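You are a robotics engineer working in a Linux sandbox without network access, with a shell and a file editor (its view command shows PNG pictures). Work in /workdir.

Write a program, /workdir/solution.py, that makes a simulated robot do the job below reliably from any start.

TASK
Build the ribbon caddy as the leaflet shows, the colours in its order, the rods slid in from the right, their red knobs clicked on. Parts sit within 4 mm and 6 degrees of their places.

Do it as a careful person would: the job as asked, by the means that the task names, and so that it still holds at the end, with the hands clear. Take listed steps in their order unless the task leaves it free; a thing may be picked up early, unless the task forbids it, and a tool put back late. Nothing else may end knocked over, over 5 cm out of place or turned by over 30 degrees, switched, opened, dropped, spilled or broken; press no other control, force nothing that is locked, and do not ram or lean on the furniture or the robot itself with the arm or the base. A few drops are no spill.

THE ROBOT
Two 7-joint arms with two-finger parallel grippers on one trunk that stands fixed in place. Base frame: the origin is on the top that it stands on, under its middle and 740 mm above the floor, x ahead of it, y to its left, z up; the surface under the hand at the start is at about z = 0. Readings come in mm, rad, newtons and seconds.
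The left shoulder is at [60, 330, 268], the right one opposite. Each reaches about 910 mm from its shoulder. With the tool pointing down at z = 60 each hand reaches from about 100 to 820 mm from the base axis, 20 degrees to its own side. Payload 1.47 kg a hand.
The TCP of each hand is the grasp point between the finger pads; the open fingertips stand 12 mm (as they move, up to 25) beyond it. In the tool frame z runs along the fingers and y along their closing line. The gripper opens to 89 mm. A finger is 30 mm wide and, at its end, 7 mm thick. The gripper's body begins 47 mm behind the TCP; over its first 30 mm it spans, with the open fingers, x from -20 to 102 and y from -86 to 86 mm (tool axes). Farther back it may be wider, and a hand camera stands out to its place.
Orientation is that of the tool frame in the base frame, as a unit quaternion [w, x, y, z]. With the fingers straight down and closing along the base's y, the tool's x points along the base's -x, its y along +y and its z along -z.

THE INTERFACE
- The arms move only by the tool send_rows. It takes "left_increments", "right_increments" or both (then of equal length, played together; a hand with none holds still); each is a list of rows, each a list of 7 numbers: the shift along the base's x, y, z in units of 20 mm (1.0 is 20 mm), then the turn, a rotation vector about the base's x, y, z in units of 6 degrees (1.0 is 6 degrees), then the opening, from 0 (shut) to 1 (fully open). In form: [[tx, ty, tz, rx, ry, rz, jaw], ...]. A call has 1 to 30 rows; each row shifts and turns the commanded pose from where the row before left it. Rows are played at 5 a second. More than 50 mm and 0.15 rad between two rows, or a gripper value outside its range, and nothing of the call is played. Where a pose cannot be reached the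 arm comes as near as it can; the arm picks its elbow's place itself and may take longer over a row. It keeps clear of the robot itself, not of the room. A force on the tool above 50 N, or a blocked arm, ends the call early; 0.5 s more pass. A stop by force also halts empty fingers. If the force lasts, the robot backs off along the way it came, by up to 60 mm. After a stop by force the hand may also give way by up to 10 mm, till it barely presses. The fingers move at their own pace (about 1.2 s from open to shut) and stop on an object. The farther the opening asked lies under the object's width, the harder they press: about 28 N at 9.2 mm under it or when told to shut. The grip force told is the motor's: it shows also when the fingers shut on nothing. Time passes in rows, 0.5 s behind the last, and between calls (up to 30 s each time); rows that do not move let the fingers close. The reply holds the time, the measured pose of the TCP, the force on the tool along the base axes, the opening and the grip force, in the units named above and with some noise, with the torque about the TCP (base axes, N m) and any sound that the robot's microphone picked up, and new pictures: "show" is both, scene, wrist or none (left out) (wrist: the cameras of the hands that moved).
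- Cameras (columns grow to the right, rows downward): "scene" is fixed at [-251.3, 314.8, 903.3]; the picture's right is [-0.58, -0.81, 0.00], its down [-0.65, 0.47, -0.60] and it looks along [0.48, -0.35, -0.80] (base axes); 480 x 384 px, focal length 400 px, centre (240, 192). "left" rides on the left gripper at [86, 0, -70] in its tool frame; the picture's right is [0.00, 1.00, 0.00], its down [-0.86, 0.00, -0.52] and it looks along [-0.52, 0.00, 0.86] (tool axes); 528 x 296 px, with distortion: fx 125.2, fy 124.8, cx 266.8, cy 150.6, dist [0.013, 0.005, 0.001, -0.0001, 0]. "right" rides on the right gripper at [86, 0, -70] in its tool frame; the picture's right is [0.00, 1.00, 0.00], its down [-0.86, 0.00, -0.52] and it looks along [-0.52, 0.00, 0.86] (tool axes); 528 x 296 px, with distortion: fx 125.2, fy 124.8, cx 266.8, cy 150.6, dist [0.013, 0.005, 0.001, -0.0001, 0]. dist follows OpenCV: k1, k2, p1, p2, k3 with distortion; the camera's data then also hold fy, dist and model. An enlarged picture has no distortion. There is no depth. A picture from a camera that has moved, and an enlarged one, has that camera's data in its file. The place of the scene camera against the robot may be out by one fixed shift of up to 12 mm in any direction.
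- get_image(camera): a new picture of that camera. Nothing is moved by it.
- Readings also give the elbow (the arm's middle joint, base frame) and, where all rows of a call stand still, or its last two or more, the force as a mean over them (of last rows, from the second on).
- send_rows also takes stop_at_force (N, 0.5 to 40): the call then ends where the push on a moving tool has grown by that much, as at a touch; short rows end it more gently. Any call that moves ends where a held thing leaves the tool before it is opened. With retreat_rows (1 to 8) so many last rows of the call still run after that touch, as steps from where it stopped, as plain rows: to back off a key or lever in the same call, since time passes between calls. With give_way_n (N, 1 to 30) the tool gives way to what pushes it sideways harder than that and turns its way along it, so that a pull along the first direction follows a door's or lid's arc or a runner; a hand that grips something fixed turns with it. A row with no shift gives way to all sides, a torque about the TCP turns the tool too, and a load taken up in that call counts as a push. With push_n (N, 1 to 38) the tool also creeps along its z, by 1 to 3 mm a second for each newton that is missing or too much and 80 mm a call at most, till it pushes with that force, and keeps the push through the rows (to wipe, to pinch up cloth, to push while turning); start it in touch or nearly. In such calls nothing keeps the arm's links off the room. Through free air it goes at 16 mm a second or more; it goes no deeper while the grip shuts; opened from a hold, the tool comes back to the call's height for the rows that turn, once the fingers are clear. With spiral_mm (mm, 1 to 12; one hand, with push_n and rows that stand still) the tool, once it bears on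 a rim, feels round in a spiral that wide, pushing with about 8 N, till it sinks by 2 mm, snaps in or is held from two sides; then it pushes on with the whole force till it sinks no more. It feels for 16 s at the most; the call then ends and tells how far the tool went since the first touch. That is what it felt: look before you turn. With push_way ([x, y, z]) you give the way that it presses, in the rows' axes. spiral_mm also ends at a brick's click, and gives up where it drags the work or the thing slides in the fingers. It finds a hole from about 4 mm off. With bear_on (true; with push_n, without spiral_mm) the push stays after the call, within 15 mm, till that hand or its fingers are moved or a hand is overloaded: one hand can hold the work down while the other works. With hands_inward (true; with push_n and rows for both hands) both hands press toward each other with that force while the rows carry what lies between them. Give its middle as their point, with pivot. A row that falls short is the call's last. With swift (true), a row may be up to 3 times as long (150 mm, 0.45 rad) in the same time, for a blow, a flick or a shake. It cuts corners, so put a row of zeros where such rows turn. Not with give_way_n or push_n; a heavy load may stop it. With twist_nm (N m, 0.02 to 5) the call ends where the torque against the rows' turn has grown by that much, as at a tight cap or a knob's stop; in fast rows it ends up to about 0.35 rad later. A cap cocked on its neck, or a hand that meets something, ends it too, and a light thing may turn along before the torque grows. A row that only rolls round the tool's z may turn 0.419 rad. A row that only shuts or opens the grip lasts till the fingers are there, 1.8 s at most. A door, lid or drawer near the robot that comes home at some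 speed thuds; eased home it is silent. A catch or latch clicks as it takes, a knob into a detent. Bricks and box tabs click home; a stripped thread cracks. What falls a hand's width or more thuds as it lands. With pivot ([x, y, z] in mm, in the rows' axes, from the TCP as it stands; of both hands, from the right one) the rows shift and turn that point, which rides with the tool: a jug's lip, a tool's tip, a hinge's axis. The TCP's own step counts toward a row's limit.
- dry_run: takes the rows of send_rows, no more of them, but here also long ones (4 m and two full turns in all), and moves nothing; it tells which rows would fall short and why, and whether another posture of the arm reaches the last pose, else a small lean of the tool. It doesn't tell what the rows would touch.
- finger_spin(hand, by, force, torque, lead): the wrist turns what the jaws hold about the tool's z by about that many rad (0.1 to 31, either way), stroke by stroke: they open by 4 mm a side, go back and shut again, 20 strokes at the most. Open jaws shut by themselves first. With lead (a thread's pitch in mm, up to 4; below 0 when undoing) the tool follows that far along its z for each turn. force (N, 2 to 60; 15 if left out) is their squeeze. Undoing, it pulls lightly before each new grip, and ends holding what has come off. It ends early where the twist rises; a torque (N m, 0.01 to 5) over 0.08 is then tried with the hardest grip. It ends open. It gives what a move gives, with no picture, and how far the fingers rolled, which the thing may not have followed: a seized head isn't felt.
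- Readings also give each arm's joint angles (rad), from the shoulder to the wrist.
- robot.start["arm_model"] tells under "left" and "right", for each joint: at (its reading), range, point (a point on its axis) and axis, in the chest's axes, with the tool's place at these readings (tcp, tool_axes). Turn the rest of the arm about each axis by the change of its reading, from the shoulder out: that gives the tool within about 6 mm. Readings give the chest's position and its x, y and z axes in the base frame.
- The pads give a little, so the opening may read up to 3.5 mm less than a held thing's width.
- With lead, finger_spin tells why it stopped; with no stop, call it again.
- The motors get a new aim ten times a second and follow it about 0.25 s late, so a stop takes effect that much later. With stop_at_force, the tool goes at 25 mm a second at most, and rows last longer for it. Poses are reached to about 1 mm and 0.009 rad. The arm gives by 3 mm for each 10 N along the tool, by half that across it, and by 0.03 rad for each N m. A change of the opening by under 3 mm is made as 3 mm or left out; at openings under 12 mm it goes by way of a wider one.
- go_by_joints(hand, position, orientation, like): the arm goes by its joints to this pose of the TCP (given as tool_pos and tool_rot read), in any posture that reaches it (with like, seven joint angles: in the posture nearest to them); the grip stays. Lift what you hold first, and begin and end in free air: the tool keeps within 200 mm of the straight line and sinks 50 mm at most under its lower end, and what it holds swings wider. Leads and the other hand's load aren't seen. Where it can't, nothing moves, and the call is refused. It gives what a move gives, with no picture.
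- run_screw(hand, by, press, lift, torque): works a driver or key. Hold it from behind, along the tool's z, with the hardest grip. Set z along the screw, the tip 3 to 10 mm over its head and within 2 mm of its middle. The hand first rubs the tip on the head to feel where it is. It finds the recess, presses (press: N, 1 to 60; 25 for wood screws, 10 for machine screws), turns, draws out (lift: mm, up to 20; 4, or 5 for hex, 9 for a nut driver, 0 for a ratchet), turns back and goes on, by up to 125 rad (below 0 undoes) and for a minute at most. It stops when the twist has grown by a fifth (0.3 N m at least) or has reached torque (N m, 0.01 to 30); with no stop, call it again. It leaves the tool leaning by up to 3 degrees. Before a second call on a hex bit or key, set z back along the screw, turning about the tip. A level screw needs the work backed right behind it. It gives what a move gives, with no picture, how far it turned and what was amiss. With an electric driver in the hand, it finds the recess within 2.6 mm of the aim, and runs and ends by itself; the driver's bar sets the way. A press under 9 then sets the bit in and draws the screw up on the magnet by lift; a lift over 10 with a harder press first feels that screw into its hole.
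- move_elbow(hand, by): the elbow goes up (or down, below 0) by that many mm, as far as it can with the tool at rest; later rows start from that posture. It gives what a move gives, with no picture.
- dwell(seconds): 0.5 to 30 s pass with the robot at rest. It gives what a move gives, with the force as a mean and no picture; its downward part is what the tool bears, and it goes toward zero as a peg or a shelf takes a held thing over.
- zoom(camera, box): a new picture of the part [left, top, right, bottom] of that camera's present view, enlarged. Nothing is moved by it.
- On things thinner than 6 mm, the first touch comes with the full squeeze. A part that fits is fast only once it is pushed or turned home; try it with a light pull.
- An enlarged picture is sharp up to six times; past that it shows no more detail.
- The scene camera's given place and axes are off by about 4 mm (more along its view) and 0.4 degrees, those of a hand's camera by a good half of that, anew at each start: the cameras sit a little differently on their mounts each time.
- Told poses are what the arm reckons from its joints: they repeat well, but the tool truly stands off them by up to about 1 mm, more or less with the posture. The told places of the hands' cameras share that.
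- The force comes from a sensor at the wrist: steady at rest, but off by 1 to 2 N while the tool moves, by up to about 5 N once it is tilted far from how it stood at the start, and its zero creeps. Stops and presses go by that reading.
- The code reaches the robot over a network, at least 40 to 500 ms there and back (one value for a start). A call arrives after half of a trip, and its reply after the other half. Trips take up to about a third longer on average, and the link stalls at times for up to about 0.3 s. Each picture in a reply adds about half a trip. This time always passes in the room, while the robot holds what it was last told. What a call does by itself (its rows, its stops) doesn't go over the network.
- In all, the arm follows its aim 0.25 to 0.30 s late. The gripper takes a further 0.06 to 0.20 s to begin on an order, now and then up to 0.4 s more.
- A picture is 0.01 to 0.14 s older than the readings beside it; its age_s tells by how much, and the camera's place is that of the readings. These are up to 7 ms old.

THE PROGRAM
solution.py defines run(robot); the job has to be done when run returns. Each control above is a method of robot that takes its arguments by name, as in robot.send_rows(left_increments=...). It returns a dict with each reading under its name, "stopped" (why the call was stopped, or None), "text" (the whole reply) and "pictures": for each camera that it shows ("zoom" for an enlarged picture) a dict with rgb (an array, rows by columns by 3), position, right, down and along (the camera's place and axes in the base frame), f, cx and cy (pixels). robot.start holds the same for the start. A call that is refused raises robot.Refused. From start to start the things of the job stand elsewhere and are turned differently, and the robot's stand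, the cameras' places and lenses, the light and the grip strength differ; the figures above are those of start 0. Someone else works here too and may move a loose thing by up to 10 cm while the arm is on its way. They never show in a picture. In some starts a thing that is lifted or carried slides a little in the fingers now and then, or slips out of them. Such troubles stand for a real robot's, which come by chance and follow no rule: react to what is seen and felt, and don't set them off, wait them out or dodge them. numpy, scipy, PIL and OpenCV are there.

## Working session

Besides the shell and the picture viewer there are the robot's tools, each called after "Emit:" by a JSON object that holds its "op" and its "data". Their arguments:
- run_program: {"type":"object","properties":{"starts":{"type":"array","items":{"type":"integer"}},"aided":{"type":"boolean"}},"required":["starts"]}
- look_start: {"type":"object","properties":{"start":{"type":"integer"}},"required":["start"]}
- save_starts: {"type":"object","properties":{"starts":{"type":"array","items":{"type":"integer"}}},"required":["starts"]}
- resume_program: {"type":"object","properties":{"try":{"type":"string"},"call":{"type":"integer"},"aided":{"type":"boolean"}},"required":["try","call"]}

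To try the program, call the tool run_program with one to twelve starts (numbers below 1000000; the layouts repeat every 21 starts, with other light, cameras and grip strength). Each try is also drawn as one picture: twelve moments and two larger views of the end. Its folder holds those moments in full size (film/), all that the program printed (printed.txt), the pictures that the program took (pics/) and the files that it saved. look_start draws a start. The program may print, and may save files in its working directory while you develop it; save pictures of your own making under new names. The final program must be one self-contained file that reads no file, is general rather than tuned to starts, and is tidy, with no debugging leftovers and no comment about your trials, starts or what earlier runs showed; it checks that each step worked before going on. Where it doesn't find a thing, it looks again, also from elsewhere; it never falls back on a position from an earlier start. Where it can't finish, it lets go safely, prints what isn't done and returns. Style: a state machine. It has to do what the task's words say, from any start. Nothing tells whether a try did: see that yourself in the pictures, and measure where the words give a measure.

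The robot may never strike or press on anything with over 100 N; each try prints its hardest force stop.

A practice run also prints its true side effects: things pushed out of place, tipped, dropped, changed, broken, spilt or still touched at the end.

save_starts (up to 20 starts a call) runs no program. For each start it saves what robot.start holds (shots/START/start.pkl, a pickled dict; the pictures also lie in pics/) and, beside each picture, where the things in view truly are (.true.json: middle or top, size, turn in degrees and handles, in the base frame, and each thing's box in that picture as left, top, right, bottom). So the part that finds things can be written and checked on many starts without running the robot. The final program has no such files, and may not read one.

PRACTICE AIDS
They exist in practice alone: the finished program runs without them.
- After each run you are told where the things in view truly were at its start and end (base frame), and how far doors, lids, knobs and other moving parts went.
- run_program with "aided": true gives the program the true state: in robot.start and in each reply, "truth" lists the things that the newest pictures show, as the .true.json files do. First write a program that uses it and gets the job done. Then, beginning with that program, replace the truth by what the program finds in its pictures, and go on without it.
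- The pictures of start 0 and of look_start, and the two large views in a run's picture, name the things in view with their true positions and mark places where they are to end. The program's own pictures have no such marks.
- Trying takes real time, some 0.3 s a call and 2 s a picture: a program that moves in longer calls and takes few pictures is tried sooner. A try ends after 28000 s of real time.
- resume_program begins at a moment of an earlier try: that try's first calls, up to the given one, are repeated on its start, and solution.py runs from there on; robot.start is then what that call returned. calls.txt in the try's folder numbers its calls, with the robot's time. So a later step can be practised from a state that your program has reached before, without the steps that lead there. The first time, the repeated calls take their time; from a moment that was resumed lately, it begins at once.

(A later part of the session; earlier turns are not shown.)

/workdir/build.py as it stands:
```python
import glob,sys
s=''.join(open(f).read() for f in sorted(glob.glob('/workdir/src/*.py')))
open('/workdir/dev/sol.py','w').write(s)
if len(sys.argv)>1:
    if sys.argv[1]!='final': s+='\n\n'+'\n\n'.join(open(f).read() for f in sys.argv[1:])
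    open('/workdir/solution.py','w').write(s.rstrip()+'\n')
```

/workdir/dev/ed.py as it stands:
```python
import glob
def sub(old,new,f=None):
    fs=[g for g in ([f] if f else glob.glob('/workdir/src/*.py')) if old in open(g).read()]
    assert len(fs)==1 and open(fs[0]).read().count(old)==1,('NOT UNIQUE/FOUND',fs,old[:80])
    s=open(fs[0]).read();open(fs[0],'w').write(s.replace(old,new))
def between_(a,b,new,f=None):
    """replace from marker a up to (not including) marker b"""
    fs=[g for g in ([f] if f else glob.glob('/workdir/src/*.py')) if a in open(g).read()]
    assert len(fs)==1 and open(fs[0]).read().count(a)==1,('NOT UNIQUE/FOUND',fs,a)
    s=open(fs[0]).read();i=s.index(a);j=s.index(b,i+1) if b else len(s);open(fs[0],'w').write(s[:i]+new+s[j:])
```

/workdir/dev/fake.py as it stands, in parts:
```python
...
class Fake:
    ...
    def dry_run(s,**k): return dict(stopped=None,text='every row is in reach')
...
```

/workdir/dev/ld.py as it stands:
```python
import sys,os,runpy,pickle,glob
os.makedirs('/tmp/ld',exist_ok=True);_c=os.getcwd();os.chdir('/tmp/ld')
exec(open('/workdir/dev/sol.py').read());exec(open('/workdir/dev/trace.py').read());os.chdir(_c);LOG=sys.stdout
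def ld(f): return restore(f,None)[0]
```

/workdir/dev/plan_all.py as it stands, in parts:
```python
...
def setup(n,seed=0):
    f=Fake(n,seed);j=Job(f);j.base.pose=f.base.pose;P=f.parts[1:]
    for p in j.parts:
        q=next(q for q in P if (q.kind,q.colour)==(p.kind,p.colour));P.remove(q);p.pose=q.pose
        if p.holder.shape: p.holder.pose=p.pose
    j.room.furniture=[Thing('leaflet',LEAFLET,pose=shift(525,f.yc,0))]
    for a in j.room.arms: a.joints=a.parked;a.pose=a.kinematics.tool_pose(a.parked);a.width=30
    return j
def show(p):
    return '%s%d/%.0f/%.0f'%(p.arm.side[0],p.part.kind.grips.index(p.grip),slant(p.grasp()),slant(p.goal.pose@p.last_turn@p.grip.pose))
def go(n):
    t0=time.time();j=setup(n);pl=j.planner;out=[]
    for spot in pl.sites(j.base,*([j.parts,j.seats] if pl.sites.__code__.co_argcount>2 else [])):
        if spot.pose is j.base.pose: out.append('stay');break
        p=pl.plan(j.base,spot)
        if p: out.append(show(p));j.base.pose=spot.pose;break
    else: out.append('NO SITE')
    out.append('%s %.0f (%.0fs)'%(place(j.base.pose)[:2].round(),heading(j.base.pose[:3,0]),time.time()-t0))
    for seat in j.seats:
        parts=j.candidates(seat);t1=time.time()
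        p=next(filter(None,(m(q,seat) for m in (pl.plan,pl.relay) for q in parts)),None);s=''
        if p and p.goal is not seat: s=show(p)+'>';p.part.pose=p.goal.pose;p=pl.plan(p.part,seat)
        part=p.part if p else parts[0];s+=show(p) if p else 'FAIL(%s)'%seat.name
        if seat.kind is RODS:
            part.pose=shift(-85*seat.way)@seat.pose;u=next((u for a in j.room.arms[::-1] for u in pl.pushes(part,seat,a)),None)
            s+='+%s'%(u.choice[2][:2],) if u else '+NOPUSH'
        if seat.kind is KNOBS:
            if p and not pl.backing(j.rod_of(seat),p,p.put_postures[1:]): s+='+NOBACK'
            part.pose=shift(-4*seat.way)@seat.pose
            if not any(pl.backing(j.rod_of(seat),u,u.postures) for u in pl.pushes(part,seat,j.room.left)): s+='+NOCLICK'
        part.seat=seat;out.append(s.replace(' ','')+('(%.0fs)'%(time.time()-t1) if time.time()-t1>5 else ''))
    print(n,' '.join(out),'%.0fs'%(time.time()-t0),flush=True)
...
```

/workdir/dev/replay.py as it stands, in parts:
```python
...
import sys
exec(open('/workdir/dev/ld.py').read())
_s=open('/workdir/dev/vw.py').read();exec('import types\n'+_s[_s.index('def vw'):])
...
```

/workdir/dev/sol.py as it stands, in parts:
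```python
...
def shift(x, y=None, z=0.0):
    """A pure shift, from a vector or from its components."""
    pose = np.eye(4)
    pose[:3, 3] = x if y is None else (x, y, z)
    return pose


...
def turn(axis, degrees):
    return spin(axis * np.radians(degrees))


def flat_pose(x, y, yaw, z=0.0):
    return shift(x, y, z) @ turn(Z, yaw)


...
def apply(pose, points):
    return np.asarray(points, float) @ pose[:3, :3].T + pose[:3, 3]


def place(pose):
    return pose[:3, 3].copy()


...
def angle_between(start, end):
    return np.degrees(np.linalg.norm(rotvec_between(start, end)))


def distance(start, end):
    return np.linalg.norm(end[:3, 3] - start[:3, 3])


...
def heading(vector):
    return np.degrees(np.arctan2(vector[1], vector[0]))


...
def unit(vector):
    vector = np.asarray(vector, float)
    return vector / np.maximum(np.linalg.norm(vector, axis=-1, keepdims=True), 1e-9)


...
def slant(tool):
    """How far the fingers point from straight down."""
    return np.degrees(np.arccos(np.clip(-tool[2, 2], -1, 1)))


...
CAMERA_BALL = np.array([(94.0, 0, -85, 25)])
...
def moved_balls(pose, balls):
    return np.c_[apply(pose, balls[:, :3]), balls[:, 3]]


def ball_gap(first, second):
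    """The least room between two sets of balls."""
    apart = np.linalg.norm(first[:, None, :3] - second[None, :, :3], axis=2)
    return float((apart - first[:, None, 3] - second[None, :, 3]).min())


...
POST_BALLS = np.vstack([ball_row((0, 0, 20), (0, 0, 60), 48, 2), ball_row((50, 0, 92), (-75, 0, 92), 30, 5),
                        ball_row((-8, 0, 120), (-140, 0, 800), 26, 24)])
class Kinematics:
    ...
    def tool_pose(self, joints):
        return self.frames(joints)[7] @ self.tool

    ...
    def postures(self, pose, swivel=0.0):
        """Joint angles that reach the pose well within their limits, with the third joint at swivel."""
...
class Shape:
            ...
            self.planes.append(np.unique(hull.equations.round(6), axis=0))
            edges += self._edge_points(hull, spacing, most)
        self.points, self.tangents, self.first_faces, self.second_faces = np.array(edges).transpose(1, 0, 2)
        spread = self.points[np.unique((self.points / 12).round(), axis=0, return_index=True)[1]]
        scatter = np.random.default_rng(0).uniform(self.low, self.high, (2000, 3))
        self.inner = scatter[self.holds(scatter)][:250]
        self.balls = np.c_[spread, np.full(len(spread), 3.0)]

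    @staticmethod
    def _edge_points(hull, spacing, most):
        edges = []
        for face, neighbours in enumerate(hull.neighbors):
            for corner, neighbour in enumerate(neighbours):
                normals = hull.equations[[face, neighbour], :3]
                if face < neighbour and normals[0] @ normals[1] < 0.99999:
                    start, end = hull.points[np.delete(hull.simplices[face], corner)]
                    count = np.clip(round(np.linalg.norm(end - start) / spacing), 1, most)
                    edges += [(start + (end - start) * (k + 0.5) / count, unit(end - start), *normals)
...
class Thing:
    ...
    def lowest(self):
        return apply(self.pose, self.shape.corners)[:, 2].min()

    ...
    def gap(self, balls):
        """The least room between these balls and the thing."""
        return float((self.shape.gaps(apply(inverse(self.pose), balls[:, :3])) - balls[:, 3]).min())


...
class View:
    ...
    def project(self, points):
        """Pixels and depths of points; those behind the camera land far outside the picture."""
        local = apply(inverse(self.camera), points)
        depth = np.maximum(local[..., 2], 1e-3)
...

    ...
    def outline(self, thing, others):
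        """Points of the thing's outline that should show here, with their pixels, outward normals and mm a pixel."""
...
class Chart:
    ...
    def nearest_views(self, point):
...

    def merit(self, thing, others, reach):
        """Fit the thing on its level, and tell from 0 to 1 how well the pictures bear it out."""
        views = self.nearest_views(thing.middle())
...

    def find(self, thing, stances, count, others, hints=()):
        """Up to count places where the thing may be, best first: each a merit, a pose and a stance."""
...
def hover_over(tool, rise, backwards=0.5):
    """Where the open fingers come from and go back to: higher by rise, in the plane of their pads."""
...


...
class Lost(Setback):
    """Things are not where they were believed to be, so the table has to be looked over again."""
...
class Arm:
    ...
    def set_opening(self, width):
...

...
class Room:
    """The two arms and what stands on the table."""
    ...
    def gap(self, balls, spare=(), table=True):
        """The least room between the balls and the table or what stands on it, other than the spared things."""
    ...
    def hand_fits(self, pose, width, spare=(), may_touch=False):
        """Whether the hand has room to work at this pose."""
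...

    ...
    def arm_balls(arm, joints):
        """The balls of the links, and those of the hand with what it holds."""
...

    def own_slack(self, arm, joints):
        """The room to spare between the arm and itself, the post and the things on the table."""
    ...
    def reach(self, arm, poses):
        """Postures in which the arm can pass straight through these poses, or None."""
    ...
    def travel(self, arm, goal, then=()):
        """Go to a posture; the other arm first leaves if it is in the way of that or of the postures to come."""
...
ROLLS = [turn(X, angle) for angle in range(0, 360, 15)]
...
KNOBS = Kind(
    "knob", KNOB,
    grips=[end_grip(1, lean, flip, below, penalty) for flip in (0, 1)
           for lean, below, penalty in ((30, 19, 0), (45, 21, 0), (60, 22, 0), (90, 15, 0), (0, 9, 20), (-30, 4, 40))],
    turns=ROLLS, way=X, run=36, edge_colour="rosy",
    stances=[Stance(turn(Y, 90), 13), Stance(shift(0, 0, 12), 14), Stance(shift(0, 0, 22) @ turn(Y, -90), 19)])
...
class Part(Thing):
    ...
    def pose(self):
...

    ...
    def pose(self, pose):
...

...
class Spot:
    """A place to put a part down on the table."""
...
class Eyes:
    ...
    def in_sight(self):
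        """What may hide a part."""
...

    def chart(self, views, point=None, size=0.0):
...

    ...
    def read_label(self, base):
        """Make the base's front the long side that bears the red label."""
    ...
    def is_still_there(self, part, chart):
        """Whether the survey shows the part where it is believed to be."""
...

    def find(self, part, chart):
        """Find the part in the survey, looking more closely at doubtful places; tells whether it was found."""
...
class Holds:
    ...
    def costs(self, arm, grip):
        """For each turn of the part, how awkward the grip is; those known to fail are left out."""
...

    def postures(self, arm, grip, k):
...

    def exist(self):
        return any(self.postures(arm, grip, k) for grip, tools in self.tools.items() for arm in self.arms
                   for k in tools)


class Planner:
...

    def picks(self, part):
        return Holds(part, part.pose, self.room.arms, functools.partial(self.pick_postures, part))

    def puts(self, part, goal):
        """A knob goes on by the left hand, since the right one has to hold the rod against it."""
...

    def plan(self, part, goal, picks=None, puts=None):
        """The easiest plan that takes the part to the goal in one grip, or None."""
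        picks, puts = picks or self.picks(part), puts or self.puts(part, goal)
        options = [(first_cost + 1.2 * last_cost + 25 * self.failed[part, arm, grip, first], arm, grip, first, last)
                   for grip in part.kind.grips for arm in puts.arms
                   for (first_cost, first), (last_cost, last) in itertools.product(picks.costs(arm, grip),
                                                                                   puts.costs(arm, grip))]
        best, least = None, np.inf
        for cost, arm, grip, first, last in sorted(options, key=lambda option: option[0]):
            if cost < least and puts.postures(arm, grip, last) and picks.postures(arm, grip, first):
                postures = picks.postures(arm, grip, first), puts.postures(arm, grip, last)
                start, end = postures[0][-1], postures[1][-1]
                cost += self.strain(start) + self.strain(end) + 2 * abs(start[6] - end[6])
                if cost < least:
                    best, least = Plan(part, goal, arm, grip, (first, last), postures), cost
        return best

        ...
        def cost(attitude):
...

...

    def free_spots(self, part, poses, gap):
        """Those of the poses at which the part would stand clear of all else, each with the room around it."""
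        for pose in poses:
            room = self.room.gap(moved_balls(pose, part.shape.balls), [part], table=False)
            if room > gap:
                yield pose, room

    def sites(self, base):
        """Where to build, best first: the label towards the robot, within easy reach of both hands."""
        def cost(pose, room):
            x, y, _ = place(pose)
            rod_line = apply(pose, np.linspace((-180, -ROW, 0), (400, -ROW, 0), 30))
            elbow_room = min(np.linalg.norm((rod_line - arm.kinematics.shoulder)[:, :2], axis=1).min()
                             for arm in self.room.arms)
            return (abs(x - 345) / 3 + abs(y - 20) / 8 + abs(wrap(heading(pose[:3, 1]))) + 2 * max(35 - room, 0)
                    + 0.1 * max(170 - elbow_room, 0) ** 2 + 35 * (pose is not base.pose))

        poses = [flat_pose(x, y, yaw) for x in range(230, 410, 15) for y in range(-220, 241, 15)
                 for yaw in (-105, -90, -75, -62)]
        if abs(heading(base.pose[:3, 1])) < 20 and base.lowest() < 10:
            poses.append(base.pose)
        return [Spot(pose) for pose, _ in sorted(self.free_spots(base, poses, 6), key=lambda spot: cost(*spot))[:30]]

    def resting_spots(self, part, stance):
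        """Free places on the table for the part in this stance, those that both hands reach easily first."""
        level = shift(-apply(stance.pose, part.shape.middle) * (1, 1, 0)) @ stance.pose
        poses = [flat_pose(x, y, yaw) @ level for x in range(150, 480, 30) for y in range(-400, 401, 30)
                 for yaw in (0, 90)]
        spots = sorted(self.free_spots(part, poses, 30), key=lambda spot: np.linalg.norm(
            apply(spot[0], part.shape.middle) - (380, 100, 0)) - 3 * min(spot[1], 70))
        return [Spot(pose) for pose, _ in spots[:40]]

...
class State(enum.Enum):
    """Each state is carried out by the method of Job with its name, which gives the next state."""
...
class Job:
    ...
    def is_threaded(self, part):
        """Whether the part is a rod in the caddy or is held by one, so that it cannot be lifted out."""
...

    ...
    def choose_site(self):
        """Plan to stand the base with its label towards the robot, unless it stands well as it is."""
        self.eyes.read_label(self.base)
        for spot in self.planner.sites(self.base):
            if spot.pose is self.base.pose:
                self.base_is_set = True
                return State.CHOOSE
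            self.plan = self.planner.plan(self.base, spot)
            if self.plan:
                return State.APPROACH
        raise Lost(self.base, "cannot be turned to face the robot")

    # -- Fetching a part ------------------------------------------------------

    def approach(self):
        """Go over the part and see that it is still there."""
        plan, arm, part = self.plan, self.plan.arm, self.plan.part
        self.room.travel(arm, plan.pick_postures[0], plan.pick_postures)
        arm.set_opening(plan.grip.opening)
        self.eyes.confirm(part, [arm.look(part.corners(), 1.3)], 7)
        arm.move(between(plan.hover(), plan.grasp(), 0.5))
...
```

View /tmp/m.png

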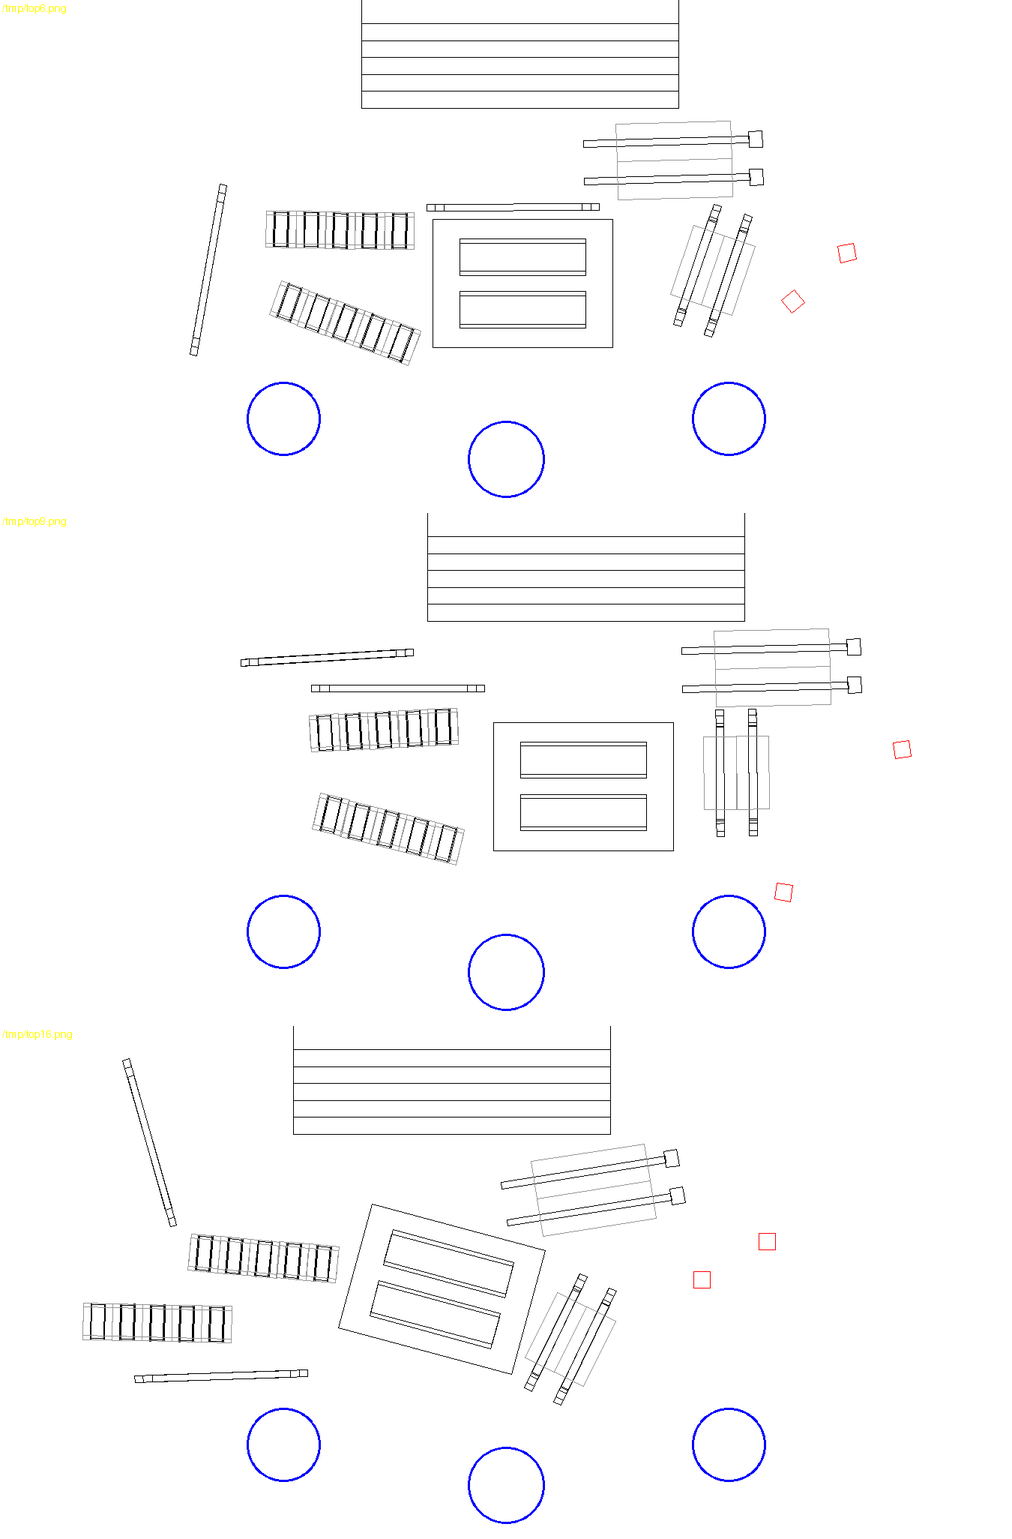

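```bash
cd /workdir && cat > /tmp/why2.py <<'EOF'
import sys
exec(open('/workdir/dev/plan_all.py').read().split("if __name__=='__main__':\n    for n")[0])
j=setup(9);j.base.pose=flat_pose(275,-115,-90)
for p,s in zip(j.parts[:14],j.seats): p.seat=s
p=[p for p in j.parts if p.kind is KNOBS][1];arm=j.room.right;room=j.room
def parts_slack(joints):
    links, hand = room.arm_balls(arm, joints)
    forearm = np.vstack(links[4:])
    camera = moved_balls(arm.kinematics.tool_pose(joints), CAMERA_BALL)
    fixed = np.vstack([POST_BALLS, arm.other.kinematics.links[0]])
    return np.array([ball_gap(hand, np.vstack(links[:4])) - 15, ball_gap(np.vstack(links[5:]), np.vstack(links[:2])) - 15,ball_gap(camera, forearm) - 15, ball_gap(np.vstack([*links[2:], hand]), fixed) - 20,ball_gap(hand, links[0]) - 27, room.gap(forearm) - 25])
for gi,g in enumerate(KNOBS.grips):
    for k,t in enumerate(ROLLS):
        tool=p.pose@t@g.pose
        if slant(tool)>66: continue
        out=unit((place(tool)-arm.kinematics.shoulder)*(1,1,0))@tool[:3,2]
        if out>-0.4 : continue
        J=[q for sw in room.SWIVELS for q in arm.kinematics.postures(tool,sw)]
        print(gi,k,'%.0f %.2f'%(slant(tool),out),room.hand_fits(tool,g.opening,[p]),len(J),max((parts_slack(q) for q in J),key=min,default=None))
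EOF
python3 /tmp/why2.py | head -70; python3 - <<'EOF'
import glob
print(glob.glob('/workdir/runs/*start9*'))
EOF
```

```text
0 11 60 -0.49 False 4 [-10.89 132.94 122.97 168.01 -22.89  93.91]
0 12 60 -0.65 False 4 [ -6.95 144.21 122.95 172.5  -18.95 100.57]
0 13 60 -0.76 False 4 [ -2.47 152.53 122.96 180.4  -14.47 112.92]
0 14 60 -0.84 False 4 [  2.21 157.53 122.99 190.87  -9.79  99.77]
0 15 60 -0.87 False 5 [  6.75 218.83  82.86 297.82  -5.25   5.01]
0 16 60 -0.84 False 4 [  2.59 140.8  123.   296.92  -9.41 113.34]
0 17 60 -0.77 False 4 [ -2.08 133.9  122.96 294.25 -14.08 113.28]
0 18 60 -0.66 False 4 [ -6.59 123.72 122.95 289.91 -18.59 113.25]
0 19 60 -0.50 False 4 [-10.59 110.68 122.97 284.41 -22.59 113.29]
1 12 45 -0.52 False 4 [ -7.67  99.62 123.18 170.97 -19.67 146.56]
1 13 45 -0.62 False 4 [ -3.43 106.6  123.2  176.67 -15.43 157.74]
1 14 45 -0.68 False 4 [  1.12 172.89  81.68 277.3  -10.88  69.54]
1 15 45 -0.71 False 5 [  5.65  92.77 123.22 255.3   -6.35 161.67]
1 16 45 -0.69 False 4 [  1.5  193.75  81.71 236.38 -10.5   72.79]
1 17 45 -0.63 False 4 [ -3.06  83.99 123.2  251.69 -15.06 161.64]
1 18 45 -0.53 False 4 [ -7.34  73.03 123.18 247.75 -19.34 161.61]
2 13 30 -0.43 True 1 [ -5.55 116.81  80.08 255.27 -17.55 130.09]
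2 14 30 -0.48 True 4 [ -1.14 123.45  80.4  268.52 -13.14 130.56]
2 15 30 -0.50 True 5 [  3.4   53.9  122.98 179.54  -8.6  183.48]
2 16 30 -0.49 True 4 [ -0.77  51.26 122.73 182.47 -12.77 183.81]
2 17 30 -0.44 True 2 [ -5.2   26.97 123.21 182.46 -17.2  184.3 ]
6 11 60 -0.49 False 2 [-10.89 132.94  79.52 168.02 -22.89  93.96]
6 12 60 -0.65 True 2 [ -6.95 144.21  79.56 172.51 -18.95 100.64]
6 13 60 -0.76 True 2 [ -2.47 152.52  79.52 180.42 -14.47 112.99]
6 14 60 -0.84 True 1 [  2.21 214.56 121.8  284.77  -9.79   4.07]
6 15 60 -0.87 True 2 [  6.75 218.79 121.73 297.84  -5.25   5.08]
6 16 60 -0.84 True 1 [  2.59 227.58 121.79 243.94  -9.41   2.22]
6 17 60 -0.77 True 2 [ -2.08 133.87  79.51 294.22 -14.08 113.32]
6 18 60 -0.66 True 2 [ -6.59 123.68  79.56 289.88 -18.59 113.3 ]
6 19 60 -0.50 True 2 [-10.59 110.63  79.53 284.38 -22.59 113.33]
7 12 45 -0.52 True 1 [ -7.7  150.59 122.37 247.62 -19.7   69.81]
7 13 45 -0.62 True 1 [ -3.46 163.54 122.32 263.04 -15.46  74.51]
7 14 45 -0.68 True 1 [  1.12 172.85 122.23 277.31 -10.88  69.56]
7 15 45 -0.71 True 2 [  5.64 178.35 122.12 290.24  -6.36  70.59]
7 16 45 -0.69 True 1 [  1.5  193.71 122.21 236.39 -10.5   72.82]
7 17 45 -0.63 True 1 [ -3.09 186.16 122.31 251.   -15.09  73.3 ]
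7 18 45 -0.53 True 1 [ -7.37 174.28 122.36 265.23 -19.37  73.53]
8 13 30 -0.43 True 1 [-17.17 116.77 122.89 255.29 -29.17 130.12]
8 14 30 -0.48 True 2 [-22.36  30.82  80.31 176.38 -34.36 183.83]
8 15 30 -0.50 True 4 [-24.32  33.37  79.63 180.78 -36.32 183.49]
8 16 30 -0.49 True 2 [-22.65  51.21  80.24 182.45 -34.65 183.83]
8 17 30 -0.44 True 1 [-17.7  138.93 122.88 237.53 -29.7  135.25]
['/workdir/runs/007_start9', '/workdir/runs/014_start9']
```

```bash
cd /workdir; grep -h "REFUSED" runs/02*/log.txt | cut -c1-220 | sort | uniq -c | sort -rn | head -8; ls dev
```

```text
      3    REFUSED go_by_joints it found no way there; nothing moved [ 0.85 -0.38  0.    2.82  0.88  0.44  1.67]
      2    REFUSED go_by_joints it found no way there; nothing moved [ 1.15 -0.06  0.02  2.87  1.03 -0.32  0.85]
      1    REFUSED go_by_joints it found no way there; nothing moved [-0.64  0.16 -0.5   2.22 -2.93 -1.03  0.29]
      1    REFUSED go_by_joints it found no way there; nothing moved [-0.6  -0.04 -0.33  2.18 -1.95 -0.19 -0.53]
      1    REFUSED go_by_joints it found no way there; nothing moved [-0.   -0.15  0.    2.44 -1.84 -0.2  -2.27]
      1    REFUSED go_by_joints it found no way there; nothing moved [ 1.72 -0.31 -0.05  2.64  1.69 -0.17 -1.87]
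      1    REFUSED go_by_joints it found no way there; nothing moved [ 1.53 -0.25 -0.12  2.55  0.53  0.57 -1.24]
      1    REFUSED go_by_joints it found no way there; nothing moved [ 1.17 -0.04  0.02  2.84  1.07 -0.32  0.84]
cfg.txt
collect.py
colstat.py
common.py
e1.py
e2.py
ed.py
fake.py
hand0.py
kin0.py
layouts
ld.py
lib0.py
meas.py
off.py
plan_all.py
replay.py
rv.py
sol.py
trace.py
vw.py
x1.py
x2.py
x3.py
```

```bash
cd /workdir && cat > dev/x4.py <<'EOF'
def run(robot):
    np.set_printoptions(precision=1,suppress=True,linewidth=200)
    room=Room(robot);arm=room.right;out=open('out.txt','w',buffering=1)
    sh=arm.kinematics.shoulder*(1,1,0)
    for az in (-55,20):
      u=apply(turn(Z,az),X)
      for gi in (7,2,3,9):
        g=KNOBS.grips[gi]
        def tool_at(r):
            pose=shift(sh+u*r)@turn(Y,90)
            ts=[pose@t@g.pose for t in ROLLS]
            return min(ts,key=lambda t:u@t[:3,2]-0.1*u@t[:3,0])
        if gi==9: continue
        h=hover_over(tool_at(170),150)
        J=room.reach(arm,[h])
        if not J: print(az,gi,'noreach',file=out);continue
        try:
            room.travel(arm,J[0]);arm.set_opening(g.opening)
        except Setback as e: print(e,file=out);continue
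        for r in (130,115,105,100,95,90,85):
            t=tool_at(r);hv=hover_over(t,108,2.0)
            rows=[[*((place(b)-place(a))/20/n).tolist(),0,0,0,g.opening/88.9] for a,b,n in ((arm.pose,hv,3),(hv,t,6)) for _ in range(n)]
            rep=robot.dry_run(right_increments=rows)
            col=arm.kinematics.links[0]
            print(az,gi,r,'hand %.0f body %.0f fingers %.0f'%tuple(ball_gap(moved_balls(t,b(g.opening)),col) for b in (hand_balls,body_balls,finger_balls)),rep['text'][:230].replace('\n','|'),file=out)
EOF
python3 build.py dev/x4.py
```

```text
(no output)
```

Emit:
{"op": "run_program", "data": {"starts": [9], "aided": true}}

```text
start 9: the program ran to its end; ended at 28 s after 37 calls; force stops 0; side effects: none; picture: runs/030_start9/film.png
truly, at the start (base frame, mm): caddy base middle [293.0, -97.0, 20.0], turned -174.0 degrees; end panel middle [295.0, -317.0, 40.0], turned 0.0 degrees; slotted bar middle [420.0, 160.0, 12.0], turned -90.0 degrees; end panel middle [296.0, -365.0, 40.0], turned 0.0 degrees; slotted bar middle [465.0, 265.0, 12.0], turned -87.0 degrees; satin ribbon reel middle [359.0, 181.0, 31.0], turned -177.0 degrees; satin ribbon reel middle [212.0, 175.0, 31.0], turned 166.0 degrees; satin ribbon reel middle [363.0, 93.0, 31.0], turned -177.0 degrees; satin ribbon reel middle [234.0, 260.0, 31.0], turned 166.0 degrees; satin ribbon reel middle [354.0, 269.0, 31.0], turned -177.0 degrees; satin ribbon reel middle [201.0, 132.0, 31.0], turned 166.0 degrees; satin ribbon reel middle [361.0, 137.0, 31.0], turned -177.0 degrees; satin ribbon reel middle [223.0, 217.0, 31.0], turned 166.0 degrees; satin ribbon reel middle [356.0, 225.0, 31.0], turned -177.0 degrees; satin ribbon reel middle [190.0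, 90.0, 31.0], turned 166.0 degrees; reel rod middle [422.0, -394.0, 17.0], turned -179.0 degrees
truly, at the end (base frame, mm): caddy base middle [293.0, -97.0, 20.0], turned -174.0 degrees; end panel middle [295.0, -317.0, 40.0], turned 0.0 degrees; slotted bar middle [420.0, 160.0, 12.0], turned -90.0 degrees; end panel middle [296.0, -365.0, 40.0], turned 0.0 degrees; slotted bar middle [465.0, 265.0, 12.0], turned -87.0 degrees; satin ribbon reel middle [359.0, 181.0, 31.0], turned -177.0 degrees; satin ribbon reel middle [212.0, 175.0, 31.0], turned 166.0 degrees; satin ribbon reel middle [363.0, 93.0, 31.0], turned -177.0 degrees; satin ribbon reel middle [234.0, 260.0, 31.0], turned 166.0 degrees; satin ribbon reel middle [354.0, 269.0, 31.0], turned -177.0 degrees; satin ribbon reel middle [201.0, 132.0, 31.0], turned 166.0 degrees; satin ribbon reel middle [361.0, 137.0, 31.0], turned -177.0 degrees; satin ribbon reel middle [223.0, 217.0, 31.0], turned 166.0 degrees; satin ribbon reel middle [356.0, 225.0, 31.0], turned -177.0 degrees; satin ribbon reel middle [190.0, 90.0, 31.0], turned 166.0 degrees; reel rod middle [422.0, -394.0, 17.0], turned -179.0 degrees
```

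```bash
cd /workdir && cat runs/030_start9/out.txt | cut -c1-200
```

```text
-55 7 noreach
-55 2 130 hand 45 body 71 fingers 45 every row is in reach
-55 2 115 hand 32 body 56 fingers 31 every row is in reach
-55 2 105 hand 22 body 46 fingers 22 every row is in reach
-55 2 100 hand 18 body 41 fingers 18 every row is in reach
-55 2 95 hand 13 body 36 fingers 13 every row is in reach
-55 2 90 hand 9 body 31 fingers 9 right hand would fall short: row 9 (row 9: the arm would meet the robot's body; short by 19.0 mm and 0.0 rad; another posture of the arm reaches the last pose)
-55 2 85 hand 5 body 26 fingers 5 right hand would fall short: row 8, 9 (row 8: the arm would meet the robot's body; short by 16.0 mm and 0.0 rad; no clear posture reaches the last pose from here)
-55 3 130 hand 11 body 11 fingers 47 right hand would fall short: row 3, 5, 6, 7, 8, 9 (row 3: the arm would meet the robot's body; short by 5.0 mm and 0.0 rad; another posture of the arm reaches the 
-55 3 115 hand -4 body -4 fingers 33 right hand would fall short: row 3, 4, 5, 6, 7, 8, 9 (row 3: the arm would meet the robot's body; short by 16.0 mm and 0.0 rad; no clear posture reaches the last p
-55 3 105 hand -14 body -14 fingers 23 right hand would fall short: row 3, 4, 5, 6, 7, 8, 9 (row 3: the arm would meet the robot's body; short by 26.0 mm and 0.0 rad; no clear posture reaches the last
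-55 3 100 hand -19 body -19 fingers 18 right hand would fall short: row 2, 3, 4, 5, 6, 7, 8, 9 (row 2: the arm would meet the robot's body; short by 6.0 mm and 0.0 rad; no clear posture reaches the la
-55 3 95 hand -24 body -24 fingers 14 right hand would fall short: row 2, 3, 4, 5, 6, 7, 8, 9 (row 2: the arm would meet the robot's body; short by 10.0 mm and 0.0 rad; no clear posture reaches the la
-55 3 90 hand -29 body -29 fingers 9 right hand would fall short: row 2, 3, 4, 5, 6, 7, 8, 9 (row 2: the arm would meet the robot's body; short by 13.0 mm and 0.0 rad; no clear posture reaches the las
-55 3 85 hand -34 body -34 fingers 5 right hand would fall short: row 2, 3, 4, 5, 6, 7, 8, 9 (row 2: the arm would meet the robot's body; short by 17.0 mm and 0.0 rad; no clear posture reaches the las
20 7 noreach
20 2 130 hand 45 body 71 fingers 45 every row is in reach
20 2 115 hand 32 body 56 fingers 31 every row is in reach
20 2 105 hand 22 body 46 fingers 22 every row is in reach
20 2 100 hand 18 body 41 fingers 18 every row is in reach
20 2 95 hand 13 body 36 fingers 13 right hand would fall short: row 8, 9 (row 8: the arm would meet the robot's body; short by 13.0 mm and 0.0 rad; no clear posture reaches the last pose from here)
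20 2 90 hand 9 body 31 fingers 9 right hand would fall short: row 7, 8, 9 (row 7: the arm would meet the robot's body; short by 7.0 mm and 0.0 rad; no clear posture reaches the last pose from here)
20 2 85 hand 5 body 26 fingers 5 right hand would fall short: row 7, 8, 9 (row 7: the arm would meet the robot's body; short by 19.0 mm and 0.0 rad; no clear posture reaches the last pose from here)
20 3 130 hand 11 body 11 fingers 47 right hand would fall short: row 3, 4, 5, 6, 7, 8, 9 (row 3: the arm would meet the robot's body; short by 5.0 mm and 0.0 rad; another posture of the arm reaches th
20 3 115 hand -4 body -4 fingers 33 right hand would fall short: row 3, 4, 5, 6, 7, 8, 9 (row 3: the arm would meet the robot's body; short by 13.0 mm and 0.0 rad; no clear posture reaches the last po
20 3 105 hand -14 body -14 fingers 23 right hand would fall short: row 3, 4, 5, 6, 7, 8, 9 (row 3: the arm would meet the robot's body; short by 26.0 mm and 0.0 rad; no clear posture reaches the last 
20 3 100 hand -19 body -19 fingers 18 right hand would fall short: row 2, 3, 4, 5, 6, 7, 8, 9 (row 2: the arm would meet the robot's body; short by 6.0 mm and 0.0 rad; no clear posture reaches the las
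20 3 95 hand -24 body -24 fingers 14 right hand would fall short: row 2, 3, 4, 5, 6, 7, 8, 9 (row 2: the arm would meet the robot's body; short by 10.0 mm and 0.0 rad; no clear posture reaches the las
20 3 90 hand -29 body -29 fingers 9 right hand would fall short: row 2, 3, 4, 5, 6, 7, 8, 9 (row 2: the arm would meet the robot's body; short by 13.0 mm and 0.0 rad; no clear posture reaches the last
20 3 85 hand -34 body -34 fingers 5 right hand would fall short: row 2, 3, 4, 5, 6, 7, 8, 9 (row 2: the arm would meet the robot's body; short by 16.0 mm and 0.0 rad; no clear posture reaches the last
```

```bash
cd /workdir && cat > /tmp/e2.py <<'EOF'
exec(open('/workdir/dev/ed.py').read())
sub('''ball_gap(np.vstack([*links[2:], hand]), fixed) - 20,
                   ball_gap(hand, links[0]) - 27, self.gap(forearm) - 25)''','''ball_gap(np.vstack([*links[2:], hand]), fixed) - 20,
                   self.gap(forearm) - 25)''')
between_('''    @staticmethod
    def strain(''','    def picks(','''    def strain(self, arm, joints):
        """A cost for postures that are near a limit, hold the elbow out or leave little room."""
        return (10 * abs(joints[2]) + 30 * max(abs(joints[6]) - 2.4, 0) + 60 * max(joints[3] - 2.9, 0)
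                + 4 * max(15 - self.room.own_slack(arm, joints), 0))

''')
sub('self.strain(start) + self.strain(end)','self.strain(arm, start) + self.strain(arm, end)')
between_('    def free_spots(','    def sites(','''    def free_spots(self, part, poses, gap):
        """Those of the poses at which the part would stand clear of all else, each with the room around it."""
        for pose in poses:
            balls = moved_balls(pose, part.shape.balls)
            if self.room.gap(balls[::12], [part], table=False) > gap:
                room = self.room.gap(balls, [part], table=False)
                if room > gap:
                    yield pose, room

''')
between_('        poses = [flat_pose(x, y, yaw) for x in range(230','    def resting_spots','''        poses = [flat_pose(x, y, yaw) for x in range(215, 400, 10) for y in range(-220, 241, 10)
                 for yaw in (-105, -97, -90, -83, -75, -65)]
        if abs(heading(base.pose[:3, 1])) < 20 and base.lowest() < 10:
            poses.append(base.pose)
        sites = []
        for pose, _ in sorted(self.free_spots(base, poses, 6), key=lambda spot: cost(*spot)):
            if all(distance(pose, site.pose) + 2 * angle_between(pose, site.pose) > 18 for site in sites):
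                sites.append(Spot(pose))
            if len(sites) == 15:
                break
        return sites

    def hitches(self, site, parts, seats):
        """How many steps could not be done with the base at this site, as rehearsed in thought."""
        base, count = seats[0].base, 0
        present, base.pose = base.pose, site.pose
        for part, seat in zip(parts, seats):
            count += part.pose is not None and not (self.picks(part).exist() and self.puts(part, seat).exist())
            part.seat = seat
        for part in parts:
            part.seat = None
        base.pose = present
        return count

''')
sub('''        return any(self.postures(arm, grip, k) for grip, tools in self.tools.items() for arm in self.arms
                   for k in tools)
''','''        options = [(cost, arm, grip, k) for grip in self.tools for arm in self.arms for cost, k in self.costs(arm, grip)]
        return any(self.postures(*option[1:]) for option in sorted(options, key=lambda option: option[0]))
''')
between_('        self.eyes.read_label(self.base)\n','    # -- Fetching','''        planner, base, options = self.planner, self.base, []
        self.eyes.read_label(base)
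        for site in planner.sites(base):
            plan = None if site.pose is base.pose else planner.plan(base, site)
            if plan or site.pose is base.pose:
                options.append((planner.hitches(site, self.parts, self.seats), plan))
                if not options[-1][0]:
                    break
        if not options:
            raise Lost(base, "cannot be turned to face the robot")
        self.plan = min(options, key=lambda option: option[0])[1]
        self.base_is_set = not self.plan
        return State.APPROACH if self.plan else State.CHOOSE

''')
sub('options = [(first_cost + 1.2 * last_cost + 25 * self.failed[part, arm, grip, first], arm, grip, first, last)','''options = [(grip.penalty + first_cost + 1.2 * last_cost + 25 * self.failed[part, arm, grip, first],
                    arm, grip, first, last)''')
EOF
python3 /tmp/e2.py && python3 - <<'EOF'
s=open('/workdir/dev/plan_all.py').read()
i=s.index('    for spot in pl.sites(');k=s.index("    out.append('%s %.0f (%.0fs)'")
s=s[:i]+'''    j.eyes.read_label=lambda b:0;H=[];_h=pl.hitches
    def h(*a): H.append(_h(*a));return H[-1]
    pl.hitches=h;j.choose_site();out.append('hitches%s'%H)
    if j.plan: out.append(show(j.plan));j.base.pose=j.plan.goal.pose
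'''+s[k:]
open('/workdir/dev/plan_all.py','w').write(s)
EOF
python3 build.py && (python3 dev/plan_all.py 6,1,8,11,7,4,5,0,2,3 > /tmp/pa1.txt 2>&1 &) ; (python3 dev/plan_all.py 9,16,19,17,18,10,12,13,14,15 > /tmp/pa2.txt 2>&1 &) ; sleep 570; cat /tmp/pa1.txt /tmp/pa2.txt
```

```text
6 hitches[0] l2/0/0 [225. -50.] -83 (16s) l0/0/0 l0/0/0 r0/15/0 l0/0/0 r0/15/0 l0/0/0 r0/0/0 l0/0/0 r0/15/0 l0/0/0 r0/15/0 l0/0/0 r2/0/0+(0,0) r2/0/15+(15,0) l7/45/47 r3/0/0>l6/60/33(12s) r1/0/0 l15/0/0 37s
1 hitches[0] r3/0/0 [315.  20.] -90 (30s) r1/15/15 r2/15/15 r0/15/0 l0/0/0 l3/33/30(10s) l0/0/0 r0/15/0 l0/0/0 l0/0/0 l0/0/0 l9/30/0(7s) l0/0/0 r2/0/0+(0,0) r2/0/15+(0,0) l7/45/45 l6/60/33 l15/0/0 l15/0/0 59s
8 hitches[0] l3/0/0 [265.  90.] -90 (8s) r0/0/0 l0/0/0 l2/15/15 l0/0/0 l0/0/0 l0/0/0 l0/15/0 l0/0/0 l0/0/0 l0/0/0 l0/15/0 l0/0/0 r2/0/0+(0,0) r0/0/15+(0,0) l7/45/45(5s) l2/30/64 l1/0/0 l15/0/0 23s
11 hitches[1, 0] r1/0/0 [215.  40.] -83 (19s) r0/0/0 l2/15/15 l0/15/0 l0/0/0 l1/15/15 l0/0/0 r0/0/0 l0/0/0 l0/15/0 r0/0/0 l0/15/0 l0/0/0 r0/0/0+(0,0) r0/0/15+(15,0) l6/60/33 l6/60/41 l15/0/0 l3/15/15 33s
7 hitches[0] r2/0/0 [ 285. -110.] -90 (26s) r2/15/15 r2/15/15 r0/0/0 r0/0/0 l0/15/0 r0/0/0 r0/0/0 l0/0/0 l0/15/0 l0/0/0 l4/33/30(15s) r0/0/0 r0/0/0+(0,0) r0/0/15+(15,0) l7/45/45 r3/0/0>l7/45/45(17s) l15/0/0 l15/0/0 65s
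4 hitches[0] r1/0/0 [315. -80.] -97 (17s) r2/15/15 r2/15/15 r0/0/0 l0/0/0 r0/15/0 r0/0/0 r0/0/0 l0/0/0 r0/15/0 l0/0/0 r0/15/0 r0/0/0 r2/0/0+(0,0) r2/0/15+(15,0) r9/0/0>l7/45/45(29s) r9/0/0>l7/45/45(27s) l15/0/0 l15/0/0 78s
5 hitches[1, 1, 1, 1, 1, 1, 1, 1, 1, 1, 1, 1, 1, 1, 1] l3/0/0 [295.  50.] -90 (114s) l0/0/0 r2/15/15 l0/0/0 l0/0/0 l2/15/15 l0/0/0 r0/15/0 l0/0/0 l0/0/0 l0/0/0 l0/15/0 l0/0/0 r0/0/0+(0,0) r0/0/15+(0,0) l7/45/45 l7/45/47 l19/15/15 l15/0/0 131s
0 hitches[0] r2/0/0 [ 305. -140.] -83 (20s) r0/0/0 r2/15/15 r9/15/0 r0/0/0 r0/15/0 r0/0/0 r9/15/0 l0/0/0 r0/0/0 l0/0/0 l0/15/0 l0/0/0 r0/0/0+(0,0) r0/0/0+(0,0) r9/0/0>l2/30/61(20s) r2/30/30>l7/45/45(18s) r15/0/0 l15/0/0 69s
2 hitches[0] l3/0/0 [265. 180.] -90 (19s) l2/15/15 r0/0/0 l0/15/0 l0/0/0 l0/15/0 l0/0/0 l0/0/0 l2/15/15 l1/15/15 l0/0/0 l0/0/0 l0/0/0 r2/0/0+(0,0) r0/0/15+(0,0) l7/45/45(6s) l7/45/47(9s) l15/0/0 l5/15/15 43s
9 hitches[0] r3/0/0 [ 285. -120.] -90 (23s) l0/0/0 r0/0/0 r0/0/0 l0/0/0 r0/15/0 l0/0/0 r0/0/0 l0/0/0 r0/0/0 l0/0/0 r0/15/0 l0/0/0 r0/0/0+(0,0) r0/0/15+(15,0) r2/30/30>l2/30/61(39s) r3/0/0>l2/30/60(17s) l15/0/0 l15/0/0 83s
16 hitches[0] l0/0/0 [295. 110.] -97 (9s) l0/0/0 l0/0/0 l0/15/0 l0/0/0 l0/0/0 l0/0/0 l0/15/0 l0/0/0 l0/0/0 l0/0/0 l0/0/0 l0/0/0 r2/0/0+(0,0) r3/0/15+(0,0) l7/45/45 l7/45/45 l15/0/0 l15/0/0 17s
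19 hitches[0] r1/0/0 [ 335. -120.] -90 (16s) r2/15/15 r2/15/15 r0/0/0 l0/0/0 l0/15/0 l0/0/0 r0/0/0 l0/0/0 l0/15/0 l0/0/0 l4/33/30(13s) l0/0/0 r0/0/0+(0,0) r0/0/0+(0,0) l7/45/45 r9/0/0>l2/30/61(25s) r15/0/0 l15/0/0 62s
17 hitches[0] [ 286. -133.] -94 (15s) r0/0/0 r0/0/0 r0/15/0 r0/0/0 r0/15/0 l0/0/0 r0/0/0 l0/0/0 r0/15/0 l0/0/0 l0/0/0 l0/0/0 r2/0/0+(0,0) r2/0/15+(15,0) r3/0/0>l6/60/30(14s) r3/0/0>l6/60/30(10s) r1/0/0 l1/0/0 44s
18 hitches[0] l3/0/0 [275. 140.] -90 (13s) r0/0/0 l0/0/0 l1/21/15 l0/0/0 l0/15/0 l0/0/0 l0/0/0 l2/15/15 l0/0/0 l0/0/0 l0/15/0 l0/0/0 r2/0/0+(0,0) r0/0/15+(0,0) l7/45/45(6s) l7/45/47 l15/0/0 l15/0/0 36s
10 hitches[0] l3/0/0 [275.  70.] -90 (23s) r0/0/0 r0/0/0 l0/0/0 l0/0/0 l0/0/0 l0/0/0 r0/15/0 l0/0/0 l0/0/0 l0/0/0 l0/15/0 l0/0/0 r0/0/0+(0,0) r0/0/15+(0,0) l7/45/45 l7/45/47(6s) l1/0/0 l15/0/0 39s
12 hitches[0] r1/0/0 [285. -10.] -90 (18s) l0/0/0 l0/0/0 r0/15/0 l0/0/0 r0/15/0 l0/0/0 r0/15/0 l0/0/0 r0/15/0 l0/0/0 r0/15/0 l0/0/0 r2/0/0+(0,0) r2/0/15+(15,0) l7/45/45 r3/0/0>l2/30/60(17s) l15/0/0 l15/0/0 48s
13 hitches[0] r1/0/0 [ 295. -120.] -90 (20s) r2/15/15 r2/15/15 r0/0/0 r0/0/0 l0/15/0 r0/0/0 r9/0/0 l0/0/0 r0/15/0 l0/0/0 l0/15/0(7s) r0/15/0 r2/0/0+(0,0) r2/0/15+(15,0) r3/0/0>l2/30/61(29s) r3/0/0>l7/45/45(23s) r15/0/0 l15/0/0 85s
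14 hitches[0] r3/0/0 [355. -50.] -75 (11s) l0/0/0 r1/15/15 l0/15/0 l0/0/0 l0/0/0 r0/0/0 r0/15/0 r0/0/0 r0/15/0 r0/0/0 l0/0/0 r0/0/0 r2/0/0+(0,0) r2/0/0+(0,0) l7/45/45 r3/0/0>l7/45/47(16s) l15/0/0 l15/0/0 37s
15 hitches[0] l0/0/0 [345.  60.] -90 (16s) l2/15/15 r2/15/15 l0/0/0 l0/0/0 l0/0/0 l0/0/0 r0/15/0 l0/0/0 r0/15/0 l0/0/0 l1/15/15 l0/0/0 r0/0/0+(0,0) r0/0/0+(0,0) l2/30/61 r3/0/0>l7/45/45(22s) l1/0/0 l15/0/0 48s
```

```bash
cd /workdir && cat > /tmp/fm.py <<'EOF'
import sys
exec(open('/workdir/dev/ld.py').read())
def log(*a): pass
for f in sys.argv[1:]:
    j=ld(f);e=j.eyes;ch=e.chart(e.views);out=[]
    if 'RECOVER' in f:
        print(f,'base merit %.2f'%ch.merit(j.base,e.in_sight(),5),[(p.name,e.is_still_there(p,ch)) for p in j.parts if not j.is_threaded(p)]);continue
    j.base.pose=None
    for p in [j.base]+sorted(j.parts,key=lambda part: (part.colour == "black", part.kind is KNOBS)):
        r=ch.find(p,p.kind.stances[:1],2,e.in_sight())
        out.append('%s %s'%(p.name.split()[0],'/'.join('%.2f'%m for m,_,_ in r)))
        if r: p.pose=r[0][1]
    print(f,' | '.join(out),flush=True)
EOF
ls runs/029_*/s*FIND_PARTS.pkl | head -20; F=$(for d in runs/029_*; do ls $d/s*FIND_PARTS.pkl | head -1; done); set -- $F; (python3 /tmp/fm.py $1 $2 runs/029_start0/s1146_RECOVER.pkl &) ; python3 /tmp/fm.py $3 $4; sleep 20
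```

```text
runs/029_start0/s0072_FIND_PARTS.pkl
runs/029_start0/s0907_FIND_PARTS.pkl
runs/029_start0/s1021_FIND_PARTS.pkl
runs/029_start10/s0074_FIND_PARTS.pkl
runs/029_start10/s0412_FIND_PARTS.pkl
runs/029_start3/s0064_FIND_PARTS.pkl
runs/029_start8/s0073_FIND_PARTS.pkl
runs/029_start8/s0245_FIND_PARTS.pkl
runs/029_start8/s0552_FIND_PARTS.pkl
runs/029_start8/s0598_FIND_PARTS.pkl
runs/029_start8/s0644_FIND_PARTS.pkl
runs/029_start8/s0690_FIND_PARTS.pkl
runs/029_start8/s0736_FIND_PARTS.pkl
runs/029_start8/s0782_FIND_PARTS.pkl
runs/029_start8/s0828_FIND_PARTS.pkl
runs/029_start8/s0874_FIND_PARTS.pkl
runs/029_start8/s0920_FIND_PARTS.pkl
runs/029_start0/s0072_FIND_PARTS.pkl base 0.99 | end 0.97/0.95 | end 0.95/0.06 | blue 0.91/0.02 | purple 0.97/0.04 | pink 0.88/0.10 | white 0.99/0.09 | red 0.97/0.09 | orange 0.85/0.05 | yellow 0.95/0.08 | green 0.81/0.06 | teal 0.94/0.08 | rod 0.88/0.87 | rod 0.87 | slotted 0.96/0.92 | slotted 0.92 | knob 0.83/0.79 | knob 0.79 | black 0.66/0.47
runs/029_start3/s0064_FIND_PARTS.pkl base 0.94/0.01 | end 0.99/0.98 | end 0.98/0.06 | blue 0.87/0.03 | purple 0.83/0.03 | pink 0.90/0.06 | white 0.84/0.11 | red 0.87/0.05 | orange 0.84/0.08 | yellow 0.99/0.05 | green 0.85/0.05 | teal 0.88/0.03 | rod 0.95/0.91 | rod 0.91 | slotted 0.94/0.93 | slotted 0.93 | knob 0.86/0.85 | knob 0.85 | black 0.76/0.49
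runs/029_start10/s0074_FIND_PARTS.pkl base 0.99 | end 0.97/0.94 | end 0.94/0.06 | blue 0.78/0.03 | purple 0.78/0.03 | pink 0.97/0.09 | white 0.88/0.11 | red 0.86/0.03 | orange 0.76/0.05 | yellow 0.91/0.08 | green 0.92/0.04 | teal 0.82/0.04 | rod 0.90/0.88 | rod 0.88 | slotted 0.92/0.91 | slotted 0.91 | knob 0.87/0.82 | knob 0.82 | black 0.72/0.33
runs/029_start8/s0073_FIND_PARTS.pkl base 0.99 | end 0.99/0.88 | end 0.88/0.07 | blue 0.81/0.03 | purple 0.82/0.02 | pink 0.92/0.05 | white 0.97/0.07 | red 0.87/0.05 | orange 0.75/0.03 | yellow 0.94/0.04 | green 0.89/0.02 | teal 0.87/0.04 | rod 0.90/0.90 | rod 0.90 | slotted 0.96/0.89 | slotted 0.89/0.19 | knob 0.93/0.91 | knob 0.91 | black 0.81/0.27
runs/029_start0/s1146_RECOVER.pkl base merit 0.60 [('end panel', np.True_), ('slotted bar', np.True_), ('slotted bar', np.False_)]
```

```bash
cd /workdir && cat > /tmp/fb.py <<'EOF'
import sys
exec(open('/workdir/dev/ld.py').read())
def log(*a): pass
ims=[]
for d in sys.argv[1:]:
    f=sorted(glob.glob(d+'/s*FIND_PARTS.pkl'))[0];j=ld(f);k=ld(sorted(glob.glob(d+'/s*CHOOSE.pkl'))[0]);e=j.eyes;ch=e.chart(e.views)
    for p,q in zip(j.parts,k.parts): p.pose=q.pose
    p=next(p for p in j.parts if p.colour=='black');p.pose=None;row=[]
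    for m,pose,_ in ch.find(p,p.kind.stances[:1],2,e.in_sight()):
        print(d,'%.2f'%m,place(pose).round());p.pose=pose
        for v in ch.nearest_views(place(pose))[:2]:
            c=v.project(place(pose))[0];im=cv2.getRectSubPix(v.rgb,(100,100),tuple(map(float,c)));im=cv2.resize(im,None,fx=2.5,fy=2.5)
            for q in v.outline(p,[o for o in e.in_sight() if o is not p])[1]: cv2.circle(im,tuple(((q-c+50)*2.5).astype(int).tolist()),1,(0,255,0),-1)
            row.append(im)
    ims.append(np.hstack(row))
cv2.imwrite('/tmp/m.png',np.vstack(ims)[...,::-1])
EOF
python3 /tmp/fb.py runs/029_start0 runs/029_start3 runs/029_start10
```

```text
runs/029_start0 0.66 [126.  -0.  31.]
runs/029_start0 0.47 [ 317. -446.   31.]
runs/029_start3 0.76 [237. 311.  31.]
runs/029_start3 0.49 [372. 363.  31.]
runs/029_start10 0.72 [217. 296.  31.]
runs/029_start10 0.32 [395. 330.  31.]
```

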